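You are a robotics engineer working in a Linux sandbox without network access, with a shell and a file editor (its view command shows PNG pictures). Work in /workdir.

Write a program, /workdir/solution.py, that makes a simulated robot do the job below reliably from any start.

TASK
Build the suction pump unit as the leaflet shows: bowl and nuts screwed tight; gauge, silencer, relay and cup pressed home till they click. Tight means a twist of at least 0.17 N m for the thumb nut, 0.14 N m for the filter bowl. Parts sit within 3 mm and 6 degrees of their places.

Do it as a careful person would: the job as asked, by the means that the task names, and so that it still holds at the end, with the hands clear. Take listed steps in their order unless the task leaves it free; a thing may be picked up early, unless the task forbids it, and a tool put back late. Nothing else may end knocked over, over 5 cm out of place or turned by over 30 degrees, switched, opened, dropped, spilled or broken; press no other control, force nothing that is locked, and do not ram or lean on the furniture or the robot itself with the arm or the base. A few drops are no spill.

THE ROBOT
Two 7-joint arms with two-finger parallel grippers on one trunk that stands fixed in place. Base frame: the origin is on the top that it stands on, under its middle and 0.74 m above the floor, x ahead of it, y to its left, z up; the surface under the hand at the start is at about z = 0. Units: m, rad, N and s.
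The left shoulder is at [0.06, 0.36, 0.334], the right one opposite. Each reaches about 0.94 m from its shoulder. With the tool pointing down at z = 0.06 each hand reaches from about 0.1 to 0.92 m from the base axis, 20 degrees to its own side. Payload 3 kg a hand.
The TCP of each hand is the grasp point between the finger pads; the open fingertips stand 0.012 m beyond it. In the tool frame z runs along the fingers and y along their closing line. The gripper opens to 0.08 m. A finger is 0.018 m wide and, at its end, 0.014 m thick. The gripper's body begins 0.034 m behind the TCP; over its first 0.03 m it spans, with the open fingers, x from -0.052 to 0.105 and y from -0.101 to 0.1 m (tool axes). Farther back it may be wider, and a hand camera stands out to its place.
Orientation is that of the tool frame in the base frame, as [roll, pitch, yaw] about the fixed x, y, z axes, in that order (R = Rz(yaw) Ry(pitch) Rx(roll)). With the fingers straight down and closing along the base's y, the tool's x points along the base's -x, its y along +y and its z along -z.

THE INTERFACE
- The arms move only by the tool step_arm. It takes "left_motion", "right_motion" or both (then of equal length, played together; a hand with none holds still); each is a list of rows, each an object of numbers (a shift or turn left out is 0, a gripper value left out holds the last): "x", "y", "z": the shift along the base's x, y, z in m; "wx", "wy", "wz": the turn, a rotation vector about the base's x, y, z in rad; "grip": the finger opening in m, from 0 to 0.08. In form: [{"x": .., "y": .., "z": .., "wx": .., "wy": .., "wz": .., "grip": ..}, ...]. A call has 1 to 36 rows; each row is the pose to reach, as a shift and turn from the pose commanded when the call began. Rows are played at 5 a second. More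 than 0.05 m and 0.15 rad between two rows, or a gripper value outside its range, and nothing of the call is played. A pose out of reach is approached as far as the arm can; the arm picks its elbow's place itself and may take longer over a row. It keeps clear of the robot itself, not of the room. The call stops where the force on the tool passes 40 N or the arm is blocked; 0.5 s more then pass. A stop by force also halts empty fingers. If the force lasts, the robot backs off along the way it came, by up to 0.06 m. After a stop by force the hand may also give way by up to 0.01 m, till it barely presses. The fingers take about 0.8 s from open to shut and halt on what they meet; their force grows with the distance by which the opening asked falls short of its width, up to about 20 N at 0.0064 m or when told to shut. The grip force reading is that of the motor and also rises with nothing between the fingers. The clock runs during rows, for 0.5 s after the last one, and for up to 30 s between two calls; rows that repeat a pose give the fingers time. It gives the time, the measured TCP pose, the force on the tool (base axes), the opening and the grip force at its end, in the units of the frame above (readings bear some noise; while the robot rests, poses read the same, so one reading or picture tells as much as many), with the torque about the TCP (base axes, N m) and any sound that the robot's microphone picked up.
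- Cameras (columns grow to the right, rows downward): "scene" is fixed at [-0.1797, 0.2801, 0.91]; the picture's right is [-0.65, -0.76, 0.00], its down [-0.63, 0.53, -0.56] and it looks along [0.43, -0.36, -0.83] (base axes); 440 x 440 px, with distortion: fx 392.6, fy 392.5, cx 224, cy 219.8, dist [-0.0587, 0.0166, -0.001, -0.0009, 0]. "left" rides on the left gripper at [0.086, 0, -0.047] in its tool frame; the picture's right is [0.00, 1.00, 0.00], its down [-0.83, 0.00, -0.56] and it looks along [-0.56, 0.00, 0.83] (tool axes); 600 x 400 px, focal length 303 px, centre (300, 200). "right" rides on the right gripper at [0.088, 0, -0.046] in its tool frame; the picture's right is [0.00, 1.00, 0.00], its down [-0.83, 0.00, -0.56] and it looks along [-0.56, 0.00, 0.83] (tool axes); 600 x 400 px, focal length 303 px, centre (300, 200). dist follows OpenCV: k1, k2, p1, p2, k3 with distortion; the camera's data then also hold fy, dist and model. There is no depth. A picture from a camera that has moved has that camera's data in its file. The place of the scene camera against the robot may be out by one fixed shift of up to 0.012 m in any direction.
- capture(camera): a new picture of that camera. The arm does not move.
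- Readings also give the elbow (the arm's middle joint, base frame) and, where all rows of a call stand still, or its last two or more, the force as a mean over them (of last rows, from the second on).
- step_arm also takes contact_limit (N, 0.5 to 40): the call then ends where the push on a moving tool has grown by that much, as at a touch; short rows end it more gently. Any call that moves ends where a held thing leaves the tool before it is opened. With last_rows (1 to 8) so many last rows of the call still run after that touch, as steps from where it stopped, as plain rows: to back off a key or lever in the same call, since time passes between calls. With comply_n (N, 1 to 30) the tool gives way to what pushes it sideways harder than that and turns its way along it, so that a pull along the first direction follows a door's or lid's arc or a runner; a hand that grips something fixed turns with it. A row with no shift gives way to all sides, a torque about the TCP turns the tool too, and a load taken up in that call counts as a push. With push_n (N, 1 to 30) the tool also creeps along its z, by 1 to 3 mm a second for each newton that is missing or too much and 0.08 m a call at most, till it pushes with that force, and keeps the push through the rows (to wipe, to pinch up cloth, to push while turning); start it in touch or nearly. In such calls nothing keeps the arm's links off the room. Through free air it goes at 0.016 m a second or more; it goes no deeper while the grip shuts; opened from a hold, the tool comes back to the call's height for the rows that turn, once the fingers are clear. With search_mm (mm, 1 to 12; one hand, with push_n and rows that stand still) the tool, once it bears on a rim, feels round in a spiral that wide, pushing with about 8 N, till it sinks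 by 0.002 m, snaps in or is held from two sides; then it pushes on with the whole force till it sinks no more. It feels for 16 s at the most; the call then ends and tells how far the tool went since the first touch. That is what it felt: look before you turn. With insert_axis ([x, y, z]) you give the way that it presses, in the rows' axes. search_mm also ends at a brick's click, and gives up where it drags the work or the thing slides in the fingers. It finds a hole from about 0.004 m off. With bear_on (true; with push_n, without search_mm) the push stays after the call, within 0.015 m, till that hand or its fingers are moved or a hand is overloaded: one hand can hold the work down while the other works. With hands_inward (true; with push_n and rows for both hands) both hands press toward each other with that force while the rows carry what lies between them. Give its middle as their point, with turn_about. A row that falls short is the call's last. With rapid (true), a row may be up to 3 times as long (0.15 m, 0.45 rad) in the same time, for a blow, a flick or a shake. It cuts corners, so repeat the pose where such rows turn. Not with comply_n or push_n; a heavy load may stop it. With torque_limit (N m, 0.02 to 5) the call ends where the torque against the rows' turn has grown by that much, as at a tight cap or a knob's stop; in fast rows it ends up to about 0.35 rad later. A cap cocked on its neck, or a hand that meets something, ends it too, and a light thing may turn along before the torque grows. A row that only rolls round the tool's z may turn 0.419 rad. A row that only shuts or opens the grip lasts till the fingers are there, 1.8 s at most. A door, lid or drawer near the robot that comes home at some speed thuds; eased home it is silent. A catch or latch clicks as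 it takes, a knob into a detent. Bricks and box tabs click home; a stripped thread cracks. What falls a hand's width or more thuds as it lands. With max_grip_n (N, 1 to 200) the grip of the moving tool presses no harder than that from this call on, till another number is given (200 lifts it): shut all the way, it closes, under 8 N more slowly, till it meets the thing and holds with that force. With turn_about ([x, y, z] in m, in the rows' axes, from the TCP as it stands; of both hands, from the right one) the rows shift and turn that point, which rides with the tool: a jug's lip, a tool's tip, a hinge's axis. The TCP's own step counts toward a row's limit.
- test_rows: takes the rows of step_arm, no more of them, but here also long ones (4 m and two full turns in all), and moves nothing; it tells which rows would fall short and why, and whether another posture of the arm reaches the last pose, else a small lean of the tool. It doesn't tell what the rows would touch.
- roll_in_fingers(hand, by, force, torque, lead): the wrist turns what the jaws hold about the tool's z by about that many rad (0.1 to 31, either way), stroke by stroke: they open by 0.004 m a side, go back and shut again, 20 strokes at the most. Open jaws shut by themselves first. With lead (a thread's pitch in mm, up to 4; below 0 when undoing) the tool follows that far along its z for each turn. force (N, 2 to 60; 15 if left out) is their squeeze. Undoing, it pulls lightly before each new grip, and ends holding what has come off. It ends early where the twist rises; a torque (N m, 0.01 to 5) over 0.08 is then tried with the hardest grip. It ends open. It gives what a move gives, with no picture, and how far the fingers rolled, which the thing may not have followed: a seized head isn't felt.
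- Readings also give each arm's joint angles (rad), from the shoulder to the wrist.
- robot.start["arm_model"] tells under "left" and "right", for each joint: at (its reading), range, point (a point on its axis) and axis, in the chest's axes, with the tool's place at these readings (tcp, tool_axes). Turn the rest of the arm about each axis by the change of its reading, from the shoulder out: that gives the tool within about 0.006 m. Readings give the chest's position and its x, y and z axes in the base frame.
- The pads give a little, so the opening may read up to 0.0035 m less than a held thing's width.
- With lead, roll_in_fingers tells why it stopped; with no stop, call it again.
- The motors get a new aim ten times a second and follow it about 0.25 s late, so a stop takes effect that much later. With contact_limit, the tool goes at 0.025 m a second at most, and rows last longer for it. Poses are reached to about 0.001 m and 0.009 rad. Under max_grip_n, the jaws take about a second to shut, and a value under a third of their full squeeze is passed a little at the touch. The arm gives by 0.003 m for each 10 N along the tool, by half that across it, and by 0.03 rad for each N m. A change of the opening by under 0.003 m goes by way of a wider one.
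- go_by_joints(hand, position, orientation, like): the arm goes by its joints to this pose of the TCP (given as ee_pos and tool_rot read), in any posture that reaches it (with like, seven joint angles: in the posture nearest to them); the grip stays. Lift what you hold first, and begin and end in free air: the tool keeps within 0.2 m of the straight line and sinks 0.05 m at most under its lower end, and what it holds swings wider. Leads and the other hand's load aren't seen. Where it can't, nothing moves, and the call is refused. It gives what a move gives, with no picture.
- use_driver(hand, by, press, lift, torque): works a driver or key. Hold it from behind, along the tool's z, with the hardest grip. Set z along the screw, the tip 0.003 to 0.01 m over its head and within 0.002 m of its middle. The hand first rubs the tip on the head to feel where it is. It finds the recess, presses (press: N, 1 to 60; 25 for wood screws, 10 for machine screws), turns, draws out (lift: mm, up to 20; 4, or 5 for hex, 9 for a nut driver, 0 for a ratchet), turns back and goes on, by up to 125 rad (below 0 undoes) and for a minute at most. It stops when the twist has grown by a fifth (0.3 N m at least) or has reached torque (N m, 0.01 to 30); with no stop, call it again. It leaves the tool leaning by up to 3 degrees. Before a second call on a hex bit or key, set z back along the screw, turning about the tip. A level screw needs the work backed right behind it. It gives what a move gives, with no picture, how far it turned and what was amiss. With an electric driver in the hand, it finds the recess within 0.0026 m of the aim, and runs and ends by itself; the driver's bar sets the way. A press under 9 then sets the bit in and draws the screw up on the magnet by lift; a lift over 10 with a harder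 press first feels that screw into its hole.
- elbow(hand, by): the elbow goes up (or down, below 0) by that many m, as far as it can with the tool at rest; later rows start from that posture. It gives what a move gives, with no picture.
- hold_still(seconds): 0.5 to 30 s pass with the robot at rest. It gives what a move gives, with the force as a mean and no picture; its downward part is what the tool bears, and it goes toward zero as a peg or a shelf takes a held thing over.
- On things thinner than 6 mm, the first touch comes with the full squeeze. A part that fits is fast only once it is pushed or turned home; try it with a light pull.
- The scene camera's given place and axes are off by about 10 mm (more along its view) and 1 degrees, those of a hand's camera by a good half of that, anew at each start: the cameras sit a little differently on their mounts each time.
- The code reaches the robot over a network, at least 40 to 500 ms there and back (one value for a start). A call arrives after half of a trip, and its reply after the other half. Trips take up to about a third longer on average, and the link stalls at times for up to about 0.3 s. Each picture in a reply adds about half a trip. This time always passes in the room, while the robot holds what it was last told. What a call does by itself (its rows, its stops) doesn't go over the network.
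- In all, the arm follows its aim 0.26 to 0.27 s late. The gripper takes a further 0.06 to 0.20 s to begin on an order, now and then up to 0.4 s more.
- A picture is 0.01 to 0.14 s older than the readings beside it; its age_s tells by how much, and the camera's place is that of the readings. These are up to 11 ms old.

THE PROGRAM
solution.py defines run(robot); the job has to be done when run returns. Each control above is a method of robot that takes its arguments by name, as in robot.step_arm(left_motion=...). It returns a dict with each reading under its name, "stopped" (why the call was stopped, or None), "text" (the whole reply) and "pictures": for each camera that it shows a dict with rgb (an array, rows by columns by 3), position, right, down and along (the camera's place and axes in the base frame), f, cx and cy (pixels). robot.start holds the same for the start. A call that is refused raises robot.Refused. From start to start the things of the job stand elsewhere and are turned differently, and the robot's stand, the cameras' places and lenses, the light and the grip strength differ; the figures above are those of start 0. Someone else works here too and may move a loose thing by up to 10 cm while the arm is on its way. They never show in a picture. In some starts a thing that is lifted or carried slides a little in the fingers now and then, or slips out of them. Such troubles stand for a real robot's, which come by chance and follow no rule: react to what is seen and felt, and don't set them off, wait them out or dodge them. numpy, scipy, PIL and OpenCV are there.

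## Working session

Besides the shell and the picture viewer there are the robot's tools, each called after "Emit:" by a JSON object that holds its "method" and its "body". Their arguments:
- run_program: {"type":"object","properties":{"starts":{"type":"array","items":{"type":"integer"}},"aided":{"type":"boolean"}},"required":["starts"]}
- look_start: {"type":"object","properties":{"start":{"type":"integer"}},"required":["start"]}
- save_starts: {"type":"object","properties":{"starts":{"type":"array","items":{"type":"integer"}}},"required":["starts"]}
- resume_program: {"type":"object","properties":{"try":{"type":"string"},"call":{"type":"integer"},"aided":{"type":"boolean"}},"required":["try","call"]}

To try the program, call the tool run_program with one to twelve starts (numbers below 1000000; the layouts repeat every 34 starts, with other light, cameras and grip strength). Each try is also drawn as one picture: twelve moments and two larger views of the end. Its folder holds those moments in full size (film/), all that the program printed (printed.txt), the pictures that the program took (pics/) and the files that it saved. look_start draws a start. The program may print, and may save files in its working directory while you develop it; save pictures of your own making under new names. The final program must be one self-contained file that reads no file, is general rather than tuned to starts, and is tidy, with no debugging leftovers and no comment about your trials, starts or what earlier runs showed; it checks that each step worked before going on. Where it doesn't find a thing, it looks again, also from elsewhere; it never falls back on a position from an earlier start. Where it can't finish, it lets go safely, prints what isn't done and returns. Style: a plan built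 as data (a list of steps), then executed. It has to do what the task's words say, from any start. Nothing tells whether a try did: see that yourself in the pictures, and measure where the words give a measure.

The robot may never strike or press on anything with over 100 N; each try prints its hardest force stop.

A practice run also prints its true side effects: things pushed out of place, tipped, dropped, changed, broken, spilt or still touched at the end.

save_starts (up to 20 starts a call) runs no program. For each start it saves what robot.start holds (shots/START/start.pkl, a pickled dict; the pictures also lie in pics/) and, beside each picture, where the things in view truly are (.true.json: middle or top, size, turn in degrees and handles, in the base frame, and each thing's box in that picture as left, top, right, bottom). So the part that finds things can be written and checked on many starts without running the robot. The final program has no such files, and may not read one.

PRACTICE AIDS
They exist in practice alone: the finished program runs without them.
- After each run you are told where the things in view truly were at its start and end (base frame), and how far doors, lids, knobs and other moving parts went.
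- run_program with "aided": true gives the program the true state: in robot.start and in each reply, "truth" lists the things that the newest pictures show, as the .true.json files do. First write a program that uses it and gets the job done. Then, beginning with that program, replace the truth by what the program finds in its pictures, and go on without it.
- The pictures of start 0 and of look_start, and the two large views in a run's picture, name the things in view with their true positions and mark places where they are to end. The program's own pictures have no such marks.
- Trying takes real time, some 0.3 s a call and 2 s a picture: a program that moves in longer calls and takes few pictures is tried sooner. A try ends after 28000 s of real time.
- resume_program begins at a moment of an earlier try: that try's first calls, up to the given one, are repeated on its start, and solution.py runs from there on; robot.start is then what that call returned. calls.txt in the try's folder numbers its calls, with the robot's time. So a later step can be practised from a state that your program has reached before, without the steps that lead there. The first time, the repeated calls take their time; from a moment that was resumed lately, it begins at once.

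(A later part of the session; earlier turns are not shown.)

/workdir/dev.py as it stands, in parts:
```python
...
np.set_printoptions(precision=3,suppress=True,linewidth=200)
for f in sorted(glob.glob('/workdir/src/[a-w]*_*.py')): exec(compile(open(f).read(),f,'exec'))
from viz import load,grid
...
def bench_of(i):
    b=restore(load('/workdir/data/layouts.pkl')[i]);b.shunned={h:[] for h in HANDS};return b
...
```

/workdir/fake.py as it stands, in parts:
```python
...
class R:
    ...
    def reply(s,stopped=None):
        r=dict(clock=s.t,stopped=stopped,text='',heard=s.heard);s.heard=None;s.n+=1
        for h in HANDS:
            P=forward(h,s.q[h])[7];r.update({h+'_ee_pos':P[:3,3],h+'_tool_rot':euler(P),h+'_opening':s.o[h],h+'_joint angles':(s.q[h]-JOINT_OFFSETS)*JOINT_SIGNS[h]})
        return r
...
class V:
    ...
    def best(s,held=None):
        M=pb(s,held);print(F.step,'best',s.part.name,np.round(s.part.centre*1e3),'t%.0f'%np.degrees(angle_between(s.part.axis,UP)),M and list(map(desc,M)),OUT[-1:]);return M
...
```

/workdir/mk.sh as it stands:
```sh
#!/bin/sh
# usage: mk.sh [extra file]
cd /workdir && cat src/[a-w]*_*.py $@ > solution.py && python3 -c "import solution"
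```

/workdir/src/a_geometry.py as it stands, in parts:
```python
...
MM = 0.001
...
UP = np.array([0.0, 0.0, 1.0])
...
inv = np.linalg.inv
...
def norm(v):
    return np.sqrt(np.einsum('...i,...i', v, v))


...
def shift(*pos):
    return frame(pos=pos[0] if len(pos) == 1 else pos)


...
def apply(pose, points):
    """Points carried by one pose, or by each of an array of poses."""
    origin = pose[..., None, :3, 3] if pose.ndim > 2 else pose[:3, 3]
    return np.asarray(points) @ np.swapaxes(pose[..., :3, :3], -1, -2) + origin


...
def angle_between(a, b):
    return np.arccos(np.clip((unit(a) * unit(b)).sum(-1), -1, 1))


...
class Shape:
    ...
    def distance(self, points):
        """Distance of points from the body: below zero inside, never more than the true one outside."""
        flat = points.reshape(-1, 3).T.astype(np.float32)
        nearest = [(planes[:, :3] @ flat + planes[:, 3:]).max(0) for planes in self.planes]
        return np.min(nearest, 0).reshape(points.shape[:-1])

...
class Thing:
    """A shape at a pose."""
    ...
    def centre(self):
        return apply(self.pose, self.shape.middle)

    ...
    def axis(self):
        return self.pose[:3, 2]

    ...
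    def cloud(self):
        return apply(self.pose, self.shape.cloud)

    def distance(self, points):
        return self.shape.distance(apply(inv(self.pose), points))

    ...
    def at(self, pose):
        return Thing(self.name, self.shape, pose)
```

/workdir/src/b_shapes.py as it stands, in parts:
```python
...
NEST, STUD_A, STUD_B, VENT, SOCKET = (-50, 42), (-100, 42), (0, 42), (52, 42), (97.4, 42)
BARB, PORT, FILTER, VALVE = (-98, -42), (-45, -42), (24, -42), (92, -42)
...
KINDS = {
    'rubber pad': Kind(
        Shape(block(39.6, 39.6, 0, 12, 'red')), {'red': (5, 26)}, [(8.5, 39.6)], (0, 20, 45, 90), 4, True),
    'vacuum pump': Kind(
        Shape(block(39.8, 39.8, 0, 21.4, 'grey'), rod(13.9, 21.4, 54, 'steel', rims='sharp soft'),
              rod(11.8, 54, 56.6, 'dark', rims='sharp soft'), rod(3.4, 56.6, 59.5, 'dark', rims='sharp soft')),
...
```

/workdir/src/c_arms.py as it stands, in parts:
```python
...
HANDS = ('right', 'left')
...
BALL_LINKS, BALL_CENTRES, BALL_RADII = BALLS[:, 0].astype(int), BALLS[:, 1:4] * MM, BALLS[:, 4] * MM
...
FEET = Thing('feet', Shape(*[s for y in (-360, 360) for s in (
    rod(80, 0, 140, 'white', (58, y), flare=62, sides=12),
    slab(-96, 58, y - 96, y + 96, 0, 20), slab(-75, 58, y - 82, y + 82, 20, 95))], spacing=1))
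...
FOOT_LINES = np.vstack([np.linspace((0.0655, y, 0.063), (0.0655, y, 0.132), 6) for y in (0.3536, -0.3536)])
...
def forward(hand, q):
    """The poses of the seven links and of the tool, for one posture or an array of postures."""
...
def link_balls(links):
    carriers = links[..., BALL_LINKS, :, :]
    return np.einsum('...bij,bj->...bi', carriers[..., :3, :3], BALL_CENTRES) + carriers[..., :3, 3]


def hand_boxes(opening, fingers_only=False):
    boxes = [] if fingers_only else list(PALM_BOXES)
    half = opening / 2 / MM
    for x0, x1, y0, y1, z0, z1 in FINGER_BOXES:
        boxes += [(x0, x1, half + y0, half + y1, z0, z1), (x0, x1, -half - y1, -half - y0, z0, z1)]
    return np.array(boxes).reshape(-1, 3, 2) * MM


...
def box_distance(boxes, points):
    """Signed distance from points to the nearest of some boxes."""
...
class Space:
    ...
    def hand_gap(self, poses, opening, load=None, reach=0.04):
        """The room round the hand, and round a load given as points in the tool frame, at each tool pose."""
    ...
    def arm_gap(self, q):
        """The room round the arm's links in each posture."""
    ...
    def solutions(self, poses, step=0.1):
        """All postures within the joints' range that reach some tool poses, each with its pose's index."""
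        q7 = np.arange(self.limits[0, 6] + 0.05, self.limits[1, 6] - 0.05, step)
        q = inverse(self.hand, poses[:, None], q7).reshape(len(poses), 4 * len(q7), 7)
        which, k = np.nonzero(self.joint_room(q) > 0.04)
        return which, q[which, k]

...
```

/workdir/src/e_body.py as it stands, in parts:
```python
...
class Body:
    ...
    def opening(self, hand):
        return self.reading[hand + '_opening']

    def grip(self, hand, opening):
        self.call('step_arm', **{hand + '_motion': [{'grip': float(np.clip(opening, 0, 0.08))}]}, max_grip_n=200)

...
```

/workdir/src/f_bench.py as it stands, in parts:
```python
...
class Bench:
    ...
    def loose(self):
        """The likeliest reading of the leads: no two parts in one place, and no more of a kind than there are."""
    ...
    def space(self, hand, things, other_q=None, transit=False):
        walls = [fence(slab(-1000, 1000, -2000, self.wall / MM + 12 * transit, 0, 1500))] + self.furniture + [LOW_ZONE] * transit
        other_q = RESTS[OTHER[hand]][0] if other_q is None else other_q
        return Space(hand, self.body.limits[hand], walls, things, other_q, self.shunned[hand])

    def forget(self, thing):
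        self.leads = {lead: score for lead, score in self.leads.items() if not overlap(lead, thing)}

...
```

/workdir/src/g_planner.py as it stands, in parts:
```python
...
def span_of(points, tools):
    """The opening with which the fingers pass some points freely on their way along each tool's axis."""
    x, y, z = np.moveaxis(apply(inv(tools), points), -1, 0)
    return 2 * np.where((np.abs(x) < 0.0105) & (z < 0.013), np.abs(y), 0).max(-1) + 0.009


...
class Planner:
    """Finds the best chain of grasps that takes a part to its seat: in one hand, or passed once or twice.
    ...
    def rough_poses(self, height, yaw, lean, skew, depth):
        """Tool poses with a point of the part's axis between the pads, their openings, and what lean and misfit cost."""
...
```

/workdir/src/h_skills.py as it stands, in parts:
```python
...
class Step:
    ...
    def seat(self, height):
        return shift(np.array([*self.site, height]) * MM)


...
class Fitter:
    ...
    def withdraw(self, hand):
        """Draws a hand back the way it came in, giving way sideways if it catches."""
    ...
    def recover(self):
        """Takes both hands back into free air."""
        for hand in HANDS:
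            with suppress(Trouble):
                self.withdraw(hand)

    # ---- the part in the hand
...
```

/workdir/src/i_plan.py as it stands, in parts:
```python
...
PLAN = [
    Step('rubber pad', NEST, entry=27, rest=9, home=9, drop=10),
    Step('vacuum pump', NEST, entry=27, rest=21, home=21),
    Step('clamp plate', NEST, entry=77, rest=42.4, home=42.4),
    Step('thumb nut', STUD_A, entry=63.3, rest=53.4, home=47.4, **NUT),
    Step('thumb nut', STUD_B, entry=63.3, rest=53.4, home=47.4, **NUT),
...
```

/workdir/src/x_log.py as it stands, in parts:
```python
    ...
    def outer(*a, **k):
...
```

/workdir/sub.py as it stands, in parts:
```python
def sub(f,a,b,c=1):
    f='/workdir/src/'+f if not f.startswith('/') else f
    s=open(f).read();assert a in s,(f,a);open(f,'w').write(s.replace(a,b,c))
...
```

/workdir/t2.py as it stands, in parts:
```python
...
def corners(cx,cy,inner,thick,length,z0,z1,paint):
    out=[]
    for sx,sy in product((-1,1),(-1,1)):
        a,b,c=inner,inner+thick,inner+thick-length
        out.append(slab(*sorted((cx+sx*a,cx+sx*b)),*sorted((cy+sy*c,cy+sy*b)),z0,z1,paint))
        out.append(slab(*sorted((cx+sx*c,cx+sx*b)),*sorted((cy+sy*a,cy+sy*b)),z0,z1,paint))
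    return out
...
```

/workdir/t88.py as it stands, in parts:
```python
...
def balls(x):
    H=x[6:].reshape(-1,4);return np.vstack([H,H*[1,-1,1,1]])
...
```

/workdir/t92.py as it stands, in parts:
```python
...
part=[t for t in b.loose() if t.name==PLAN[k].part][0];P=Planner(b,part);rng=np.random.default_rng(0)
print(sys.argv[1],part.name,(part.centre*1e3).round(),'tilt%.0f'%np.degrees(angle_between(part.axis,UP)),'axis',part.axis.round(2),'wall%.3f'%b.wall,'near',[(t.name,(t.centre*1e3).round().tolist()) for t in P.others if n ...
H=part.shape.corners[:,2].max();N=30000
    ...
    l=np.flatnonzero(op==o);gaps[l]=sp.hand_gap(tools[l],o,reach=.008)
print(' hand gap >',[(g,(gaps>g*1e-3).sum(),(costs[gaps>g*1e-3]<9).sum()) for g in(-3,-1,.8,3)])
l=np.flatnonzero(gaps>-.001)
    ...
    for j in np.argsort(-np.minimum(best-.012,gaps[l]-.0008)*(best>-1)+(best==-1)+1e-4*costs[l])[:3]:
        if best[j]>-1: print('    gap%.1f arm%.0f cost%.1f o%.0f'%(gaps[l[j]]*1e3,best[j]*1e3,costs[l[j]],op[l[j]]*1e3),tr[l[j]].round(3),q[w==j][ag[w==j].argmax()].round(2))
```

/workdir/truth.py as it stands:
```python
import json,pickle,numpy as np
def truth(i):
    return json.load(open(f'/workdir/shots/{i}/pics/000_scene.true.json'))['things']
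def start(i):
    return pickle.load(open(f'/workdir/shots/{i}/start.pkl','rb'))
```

View /workdir/pics/top.png

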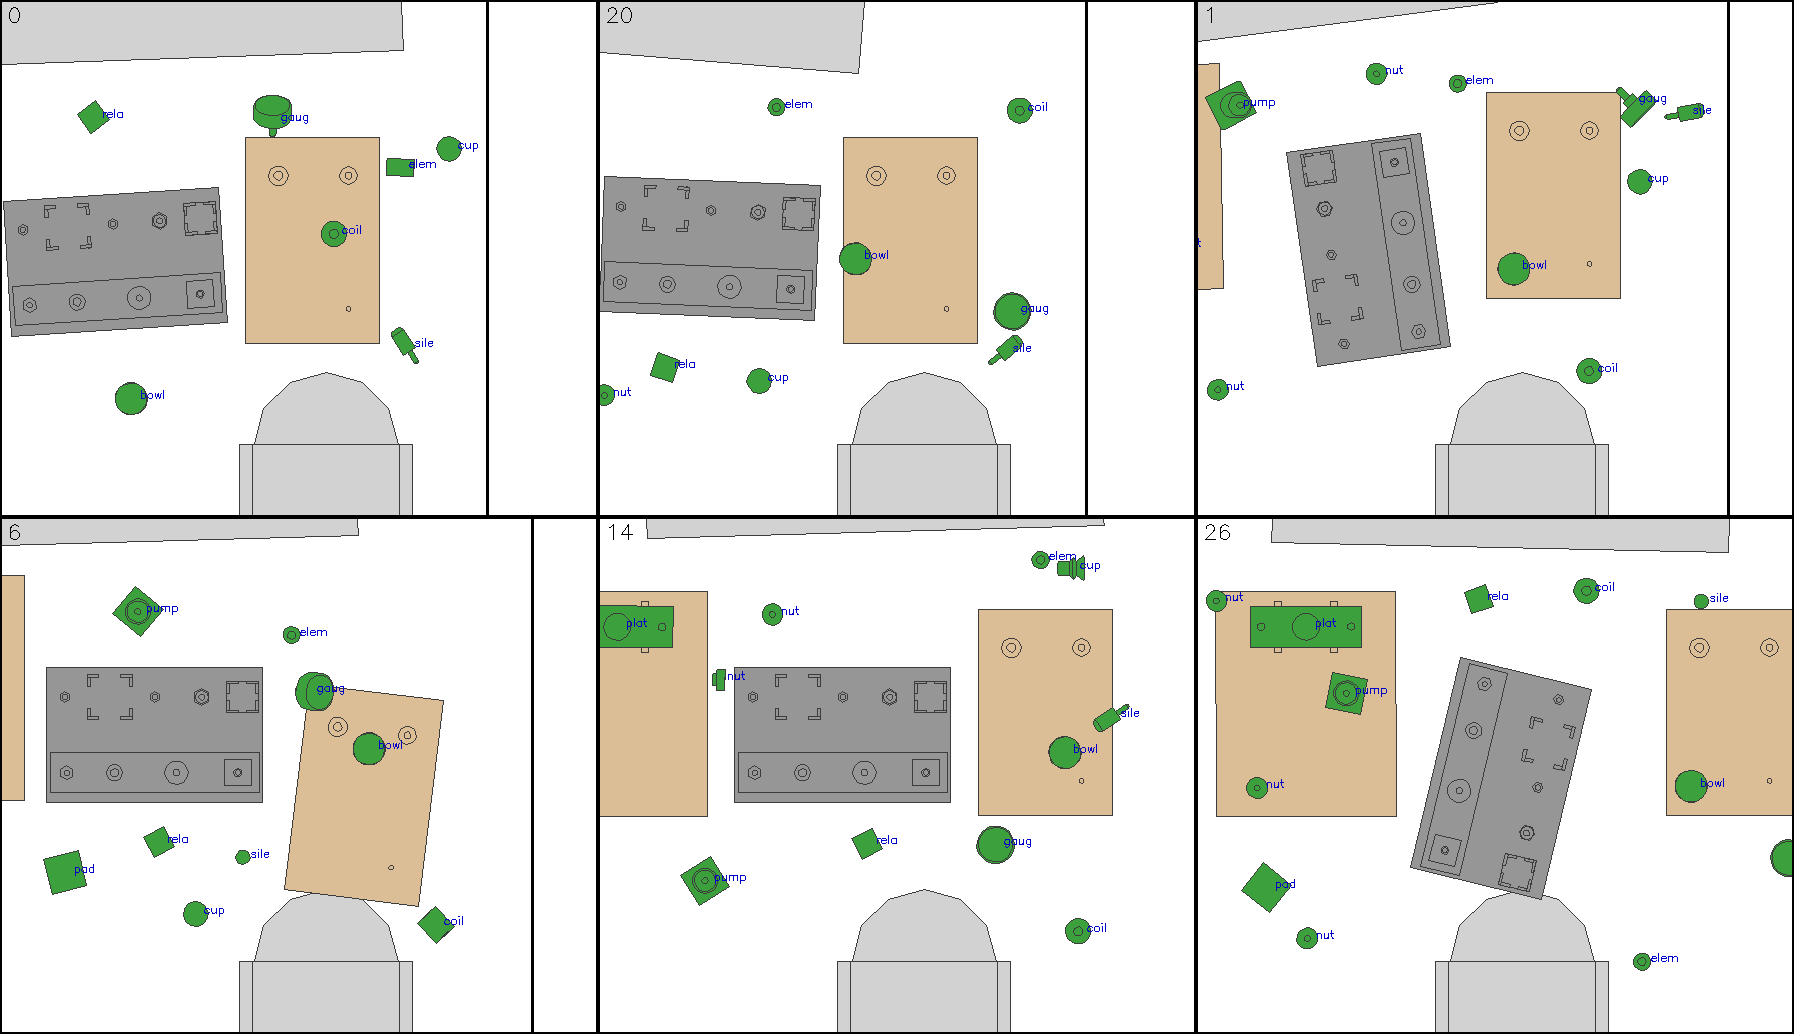

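```bash
cd /workdir; cat > t93.py <<'E'
from dev import *
i,k=map(int,sys.argv[1].split(':'));b=bench_of(i)
for s in PLAN[:k]:
    b.forget([t for t in b.loose() if t.name==s.part][0]);b.fitted.append(Thing(s.part,KINDS[s.part].shape,s.seat(s.home)))
for nm in sys.argv[2:]: b.forget([t for t in b.loose() if nm in t.name][0])
part=[t for t in b.loose() if t.name==PLAN[k].part][0];P=Planner(b,part);rng=np.random.default_rng(0)
print(sys.argv[1],part.name,(part.centre*1e3).round(),'tilt%.0f'%np.degrees(angle_between(part.axis,UP)),'axis',part.axis.round(2),'wall%.3f'%b.wall, b.body.limits['right'][0])
def terms(self,q):
    links = forward(self.hand, q);balls = link_balls(links)
    free, far, near, inner = BALL_LINKS >= 2, BALL_LINKS >= 4, BALL_LINKS <= 1, BALL_LINKS <= 3
    gaps = dict(table=balls[:, free, 2] - BALL_RADII[free],things=self.tree.query(balls[:, far], distance_upper_bound=0.1)[0] - BALL_RADII[far] - 0.003,
        feet=FEET.distance(balls[:, far]) - BALL_RADII[far] - 0.035,line=norm(balls[:,far,None]-FOOT_LINES).min(2)-BALL_RADII[far]-.09,
        other=(norm(balls[:, :, None] - self.balls) - self.radii).min(2) - BALL_RADII - 0.02,
        own=(norm(balls[:, far, None] - balls[:, None, near]) - BALL_RADII[near]).min(2) - BALL_RADII[far] - 0.005,
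        hand=box_distance(hand_boxes(0.08), apply(inv(links[:, 7]), balls[:, inner])) - BALL_RADII[inner] - 0.015,wall=self.furniture[0].distance(balls[:, free]) - BALL_RADII[free])
    return ' '.join('%s%.0f'%(k,v.min()*1e3) for k,v in gaps.items() if v.min()<.025)
H=part.shape.corners[:,2].max();N=60000
def rough(tr):
    tools,op,costs=map(np.concatenate,zip(*[P.rough_poses(*c[:,:5].T) for c in np.array_split(tr,20)]))
    tools=tools@shift(np.outer(tr[:,5],[0,1,0]));spans=np.hstack([span_of(part.cloud(),some) for some in np.array_split(tools,200)])
    return tools,np.ceil(spans/.004)*.004,costs
lo,hi=np.array([(.15*H,-np.pi,-1.4,-.5,.002,-.03),(.85*H,np.pi,1.4,.5,.0095,.03)])
tr=rng.uniform(lo,hi,(N,6));sp=P.space('right','lying')
for it in range(3):
    tools,op,costs=rough(tr);gaps=np.full(len(tr),-1.)
    for o in np.unique(op[op<.081]):
        l=np.flatnonzero(op==o);gaps[l]=sp.hand_gap(tools[l],o,reach=.008)
    l=np.flatnonzero(gaps>-.004);l=l[np.argsort(rng.random(len(l)))[:1500]];score=np.full(len(tr),-1.)
    print(' hand gap >',[(g,int((gaps>g*1e-3).sum())) for g in(-3,-1,.8,3)])
    for h in HANDS:
        s2=P.space(h,'lying');w,q=s2.solutions(tools[l]);ag=np.hstack([s2.arm_gap(c) for c in np.array_split(q,len(q)//500+1)]) if len(q) else np.zeros(0);best=np.full(len(l),-1.);np.maximum.at(best,w,ag)
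        sc=np.minimum(best-.012,gaps[l]-.0008)-2e-4*costs[l];score[l]=np.maximum(score[l],sc)
        if it==2:
          for j in np.argsort(-sc)[:3]:
            if best[j]>-1: Q=q[w==j][ag[w==j].argmax()];print('   ',h,'gap%.1f arm%.0f cost%.1f o%.0f'%(gaps[l[j]]*1e3,best[j]*1e3,costs[l[j]],op[l[j]]*1e3),tr[l[j]].round(3),Q.round(2),terms(s2,Q[None]))
    tr=(tr[np.argsort(-score)[:60]].repeat(100,0)+rng.normal(0,(.002,.1,.08,.06,.001,.004),(6000,6))).clip(lo-[0,9,0,0,0,0],hi+[0,9,0,0,0,0])
E
(for c in 0:9 1:5 14:12; do python3 t93.py $c; done > o2.txt 2>&1 &) ; python3 t93.py 20:9 gauge; python3 t93.py 6:5; sleep 25; cat o2.txt
```

```text
20:9 bronze silencer [ 162. -450.    8.] tilt88 axis [ 0.63 -0.77  0.03] wall-0.540 [-2.862 -0.97  -2.862 -3.037 -2.862  0.017 -3.648]
 hand gap > [(-3, 9), (-1, 1), (0.8, 0), (3, 0)]
 hand gap > [(-3, 242), (-1, 59), (0.8, 7), (3, 0)]
 hand gap > [(-3, 779), (-1, 219), (0.8, 54), (3, 5)]
    right gap0.9 arm16 cost7.3 o80 [ 0.027  0.027  0.829 -0.012  0.009  0.017] [ 1.53  1.25 -1.01 -2.85  1.2   1.75 -1.1 ] hand21 wall16
    right gap0.4 arm22 cost5.5 o72 [ 0.033  0.118  0.754 -0.072  0.009  0.018] [ 1.61  1.16 -0.98 -2.92  1.24  1.93 -1.1 ] hand22
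    right gap-0.4 arm14 cost1.8 o80 [ 0.037  2.31  -0.033 -0.043  0.008 -0.026] [-0.07  0.26 -0.15 -2.97  2.36  3.01  1.4 ] feet14 line19 wall14
    left gap-3.8 arm24 cost5.2 o52 [ 0.032  0.149  0.883 -0.227  0.009  0.008] [-1.21  1.55 -0.24 -0.49 -0.74  2.   -1.13] things24
    left gap-3.9 arm39 cost5.3 o52 [ 0.035  0.122  0.737 -0.207  0.01   0.011] [-1.02  1.6  -0.9  -0.6   0.17  2.1  -1.33] 
    left gap-4.0 arm33 cost5.2 o64 [ 0.031  0.122  0.843 -0.209  0.009  0.011] [-1.06  1.59 -0.73 -0.54 -0.14  2.04 -1.23] 
6:5 valve coil [  99. -482.   13.] tilt90 axis [0.72 0.69 0.  ] wall-0.589 [-2.862 -0.97  -2.862 -3.037 -2.862  0.017 -3.648]
 hand gap > [(-3, 72), (-1, 31), (0.8, 14), (3, 5)]
 hand gap > [(-3, 1649), (-1, 900), (0.8, 413), (3, 133)]
 hand gap > [(-3, 603), (-1, 43), (0.8, 3), (3, 0)]
    right gap-1.2 arm19 cost5.4 o80 [ 0.026  2.463 -0.439  0.409  0.01   0.028] [-0.45  0.58  0.08 -2.81  2.29  3.56  1.1 ] feet23 wall19
    right gap-1.3 arm11 cost5.5 o76 [ 0.024  2.465 -0.478  0.405  0.01   0.024] [-0.47  0.61  0.07 -2.77  2.35  3.59  1.  ] wall11
    right gap-1.8 arm12 cost3.9 o80 [ 0.026  2.423 -0.363  0.332  0.009  0.029] [-0.45  0.51  0.01 -2.86  2.29  3.45  1.1 ] feet12 line25 wall14
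0:9 bronze silencer [ 167. -449.    7.] tilt89 axis [0.84 0.54 0.01] wall-0.539 [-2.862 -0.97  -2.862 -3.037 -2.862  0.017 -3.648]
 hand gap > [(-3, 16), (-1, 1), (0.8, 0), (3, 0)]
 hand gap > [(-3, 415), (-1, 108), (0.8, 21), (3, 1)]
 hand gap > [(-3, 2489), (-1, 983), (0.8, 146), (3, 0)]
    right gap2.5 arm28 cost4.5 o56 [0.03  0.255 0.726 0.04  0.009 0.013] [ 1.63  1.14 -1.01 -2.93  1.26  1.92 -1.2 ] 
    right gap2.5 arm31 cost4.8 o56 [0.027 0.265 0.807 0.04  0.01  0.012] [ 1.64  1.24 -0.99 -2.88  1.22  1.82 -1.2 ] 
    right gap2.3 arm32 cost4.7 o56 [0.029 0.305 0.812 0.081 0.01  0.013] [ 1.59  1.18 -0.99 -2.88  1.17  1.87 -1.2 ] 
    left gap0.6 arm45 cost4.2 o60 [ 0.036  0.283  0.703 -0.002  0.01   0.015] [-0.95  1.63 -1.08 -0.62  0.45  1.97 -1.53] 
    left gap-0.2 arm40 cost3.9 o56 [ 0.031  0.263  0.817 -0.066  0.009  0.014] [-1.12  1.44 -0.39 -0.7  -0.49  2.04 -1.23] 
    left gap-0.4 arm42 cost3.2 o56 [ 0.035  0.324  0.808 -0.026  0.008  0.012] [-1.04  1.47 -0.58 -0.73 -0.26  2.08 -1.33] 
1:5 valve coil [ 140. -435.   15.] tilt0 axis [ 0. -0.  1.] wall-0.589 [-2.862 -0.97  -2.862 -3.037 -2.862  0.017 -3.648]
 hand gap > [(-3, 152), (-1, 75), (0.8, 41), (3, 15)]
 hand gap > [(-3, 2035), (-1, 1145), (0.8, 544), (3, 200)]
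 hand gap > [(-3, 2699), (-1, 1461), (0.8, 575), (3, 117)]
    right gap0.9 arm12 cost2.7 o44 [ 0.024 -0.734  0.994 -0.238  0.005  0.001] [ 1.26  1.48 -1.02 -2.74  1.17  1.34 -0.9 ] hand12 wall13
    right gap1.0 arm12 cost3.6 o52 [ 0.016 -0.626  0.993 -0.186  0.008 -0.005] [ 1.35  1.62 -1.01 -2.73  1.23  1.24 -1.  ] hand12 wall17
    right gap1.4 arm12 cost3.8 o72 [ 0.022 -0.836  0.973 -0.38   0.007 -0.014] [ 1.33  1.6  -1.01 -2.74  1.19  1.26 -0.9 ] hand12 wall12
14:12 relay [ 189. -297.   16.] tilt0 axis [0. 0. 1.] wall-0.690 [-2.862 -0.97  -2.862 -3.037 -2.862  0.017 -3.648]
 hand gap > [(-3, 4), (-1, 1), (0.8, 0), (3, 0)]
 hand gap > [(-3, 81), (-1, 13), (0.8, 2), (3, 0)]
 hand gap > [(-3, 737), (-1, 180), (0.8, 38), (3, 4)]
    right gap3.6 arm22 cost7.9 o60 [ 0.027  1.155  0.938 -0.37   0.01  -0.008] [ 2.68  1.02 -0.96 -2.88  0.82  2.08 -0.8 ] feet22
    right gap3.7 arm33 cost8.2 o52 [ 0.026 -0.224  0.178 -0.5    0.01   0.001] [-1.83 -0.67  2.51 -2.61 -2.72  3.67 -2.7 ] 
    right gap3.4 arm24 cost7.7 o60 [ 0.026  1.113  0.934 -0.4    0.009 -0.006] [ 2.69  1.06 -0.95 -2.87  0.86  2.05 -0.8 ] feet24
    left gap3.6 arm22 cost7.9 o60 [ 0.027  1.155  0.938 -0.37   0.01  -0.008] [-1.58  0.75  0.22 -1.89 -2.77  2.63 -0.13] feet22
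    left gap3.7 arm33 cost8.2 o52 [ 0.026 -0.224  0.178 -0.5    0.01   0.001] [ 2.23 -0.81  2.65 -1.95 -0.51  3.02 -0.53] 
    left gap3.4 arm24 cost7.7 o60 [ 0.026  1.113  0.934 -0.4    0.009 -0.006] [-1.61  0.76  0.25 -1.89 -2.77  2.61 -0.13] feet24
```

```bash
cd /workdir; cat sub.py; python3 - <<'E'
from sub import *
sub('h_skills.py','''        """Takes both hands back into free air."""
        for hand in HANDS:
            with suppress(Trouble):
                self.withdraw(hand)
''','''        """Takes both hands back into free air, letting go of anything that they should not hold."""
        body, held = self.body, self.bench.held
        for hand in list(self.exits):
            with suppress(Trouble):
                if body.reading[hand + '_grasp_force'] > 5 and not (held and held.hand == hand):
                    body.grip(hand, body.opening(hand) + 0.009)
                self.withdraw(hand)
''')
E
sed -i "s/h+'_opening':s.o\[h\],/h+'_opening':s.o[h],h+'_grasp_force':0,/" fake.py
./mk.sh src/x_log.py; cat > t94.py <<'E'
from dev import *
for i in range(34):
    b=bench_of(i);S=apply(b.chassis.pose,np.array([[*s,0] for s in (NEST,STUD_A,STUD_B,VALVE,FILTER,VENT,PORT,BARB,SOCKET)])*MM)
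    d=norm(S[:,None,:2]-FOOT_LINES[:,:2]).min(1)
    L=[(t.name.split()[-1],int(norm(t.centre[:2]-FOOT_LINES[:,:2]).min()*1e3),int((t.centre[1]-b.wall)*1e3)) for t in b.loose() if norm(t.centre[:2]-FOOT_LINES[:,:2]).min()<.17 or t.centre[1]-b.wall<.07 or t.centre[0]<.1]
    print(i,'%.2f'%b.wall,(d*1e3).round().astype(int) if d.min()<.2 else '',L)
E
python3 t94.py; mkdir -p snap1; cp -r src snap1/; sed 's#/workdir/src/#/workdir/snap1/src/#' dev.py > snap1/dev.py; cp fake.py snap1/; (cd snap1; for i in $(seq 0 33); do PYTHONPATH=/workdir nice -n 19 python3 fake.py $i; done > ../dry_all.out 2>&1 &)
```

```text
def sub(f,a,b,c=1):
    f='/workdir/src/'+f if not f.startswith('/') else f
    s=open(f).read();assert a in s,(f,a);open(f,'w').write(s.replace(a,b,c))
def cut(f,a,b,new):
    """replace from marker a up to (not including) marker b"""
    f='/workdir/src/'+f if not f.startswith('/') else f
    s=open(f).read();i=s.index(a);j=s.index(b,i) if b else len(s);open(f,'w').write(s[:i]+new+s[j:])
0 -0.54  [('pad', 207, 689), ('silencer', 139, 89), ('cup', 351, 41)]
1 -0.59 [251 218 289 335 270 332 206 160 371] [('coil', 109, 154), ('silencer', 406, 48)]
2 -0.54  [('coil', 117, 286), ('gauge', 160, 141), ('cup', 386, 43)]
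3 -0.79  [('pump', 135, 566)]
4 -0.54  [('pump', 126, 776), ('coil', 160, 344), ('cup', 253, 54)]
5 -0.59 [318 357 284 161 207 253 264 311 233] [('pump', 141, 815)]
6 -0.59  [('coil', 132, 107), ('silencer', 138, 321), ('cup', 145, 373)]
7 -0.69 [314 343 291 186 205 276 243 280 269] [('element', 151, 234), ('nut', 161, 483), ('relay', 161, 446), ('cup', 326, 49)]
8 -0.69 [313 340 292 191 205 279 239 275 275] [('gauge', 453, 68), ('relay', 166, 486)]
9 -0.59  [('silencer', 134, 147), ('cup', 152, 257)]
10 -0.59  [('coil', 126, 188), ('bowl', 433, 63)]
11 -0.59 [307 351 265 267 305 224 352 393 193] [('pad', 204, 738), ('element', 117, 232), ('coil', 122, 162), ('bowl', 321, 60)]
12 -0.64 [297 329 270 157 185 249 232 274 239] [('element', 162, 182), ('nut', 267, 546)]
13 -0.59  [('silencer', 269, 58), ('cup', 127, 244), ('nut', 288, 524)]
14 -0.69  [('coil', 179, 158), ('gauge', 149, 250), ('relay', 135, 393)]
15 -0.99  [('element', 575, 69)]
16 -0.59  [('pump', 162, 387), ('coil', 360, 48)]
17 -0.59  [('bowl', 146, 374), ('gauge', 158, 330), ('relay', 209, 441), ('cup', 201, 64)]
18 -0.59 [338 372 309 193 226 285 274 316 271] [('bowl', 281, 53), ('gauge', 136, 198)]
19 -0.64 [300 333 272 158 188 250 235 278 240] [('pump', 261, 541)]
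20 -0.54  [('silencer', 136, 90)]
21 -0.89  [('pad', 159, 693), ('nut', 142, 474), ('bowl', 326, 211), ('silencer', 370, 167)]
22 -0.64 [306 339 278 163 194 256 241 284 244] [('element', 348, 51), ('silencer', 128, 222), ('relay', 256, 542)]
23 -0.79  [('gauge', 140, 384)]
24 -0.59  [('pump', 280, 513), ('element', 142, 184), ('silencer', 109, 176), ('cup', 160, 99)]
25 -0.89  [('pad', 210, 746), ('nut', 123, 660), ('bowl', 491, 59), ('gauge', 147, 460), ('cup', 299, 238)]
26 -0.79 [237 287 188 141 193 136 254 303  91] [('element', 140, 297), ('nut', 232, 669), ('cup', 509, 46)]
27 -0.59  [('nut', 160, 390), ('silencer', 148, 239), ('cup', 306, 67)]
28 -0.69 [319 345 299 199 212 286 244 278 283] [('coil', 116, 393), ('nut', 159, 493), ('gauge', 445, 64), ('silencer', 291, 54)]
29 -0.59  [('nut', 125, 843), ('gauge', 122, 307)]
30 -0.59 [305 355 256 195 255 204 318 369 159] [('gauge', 169, 236), ('cup', 360, 35)]
31 -0.58  [('element', 150, 307), ('gauge', 120, 234), ('cup', 304, 48)]
32 -0.59  [('pump', 155, 374), ('element', 334, 62), ('coil', 133, 311), ('cup', 381, 42)]
33 -0.59  [('element', 369, 68), ('bowl', 133, 364)]
```

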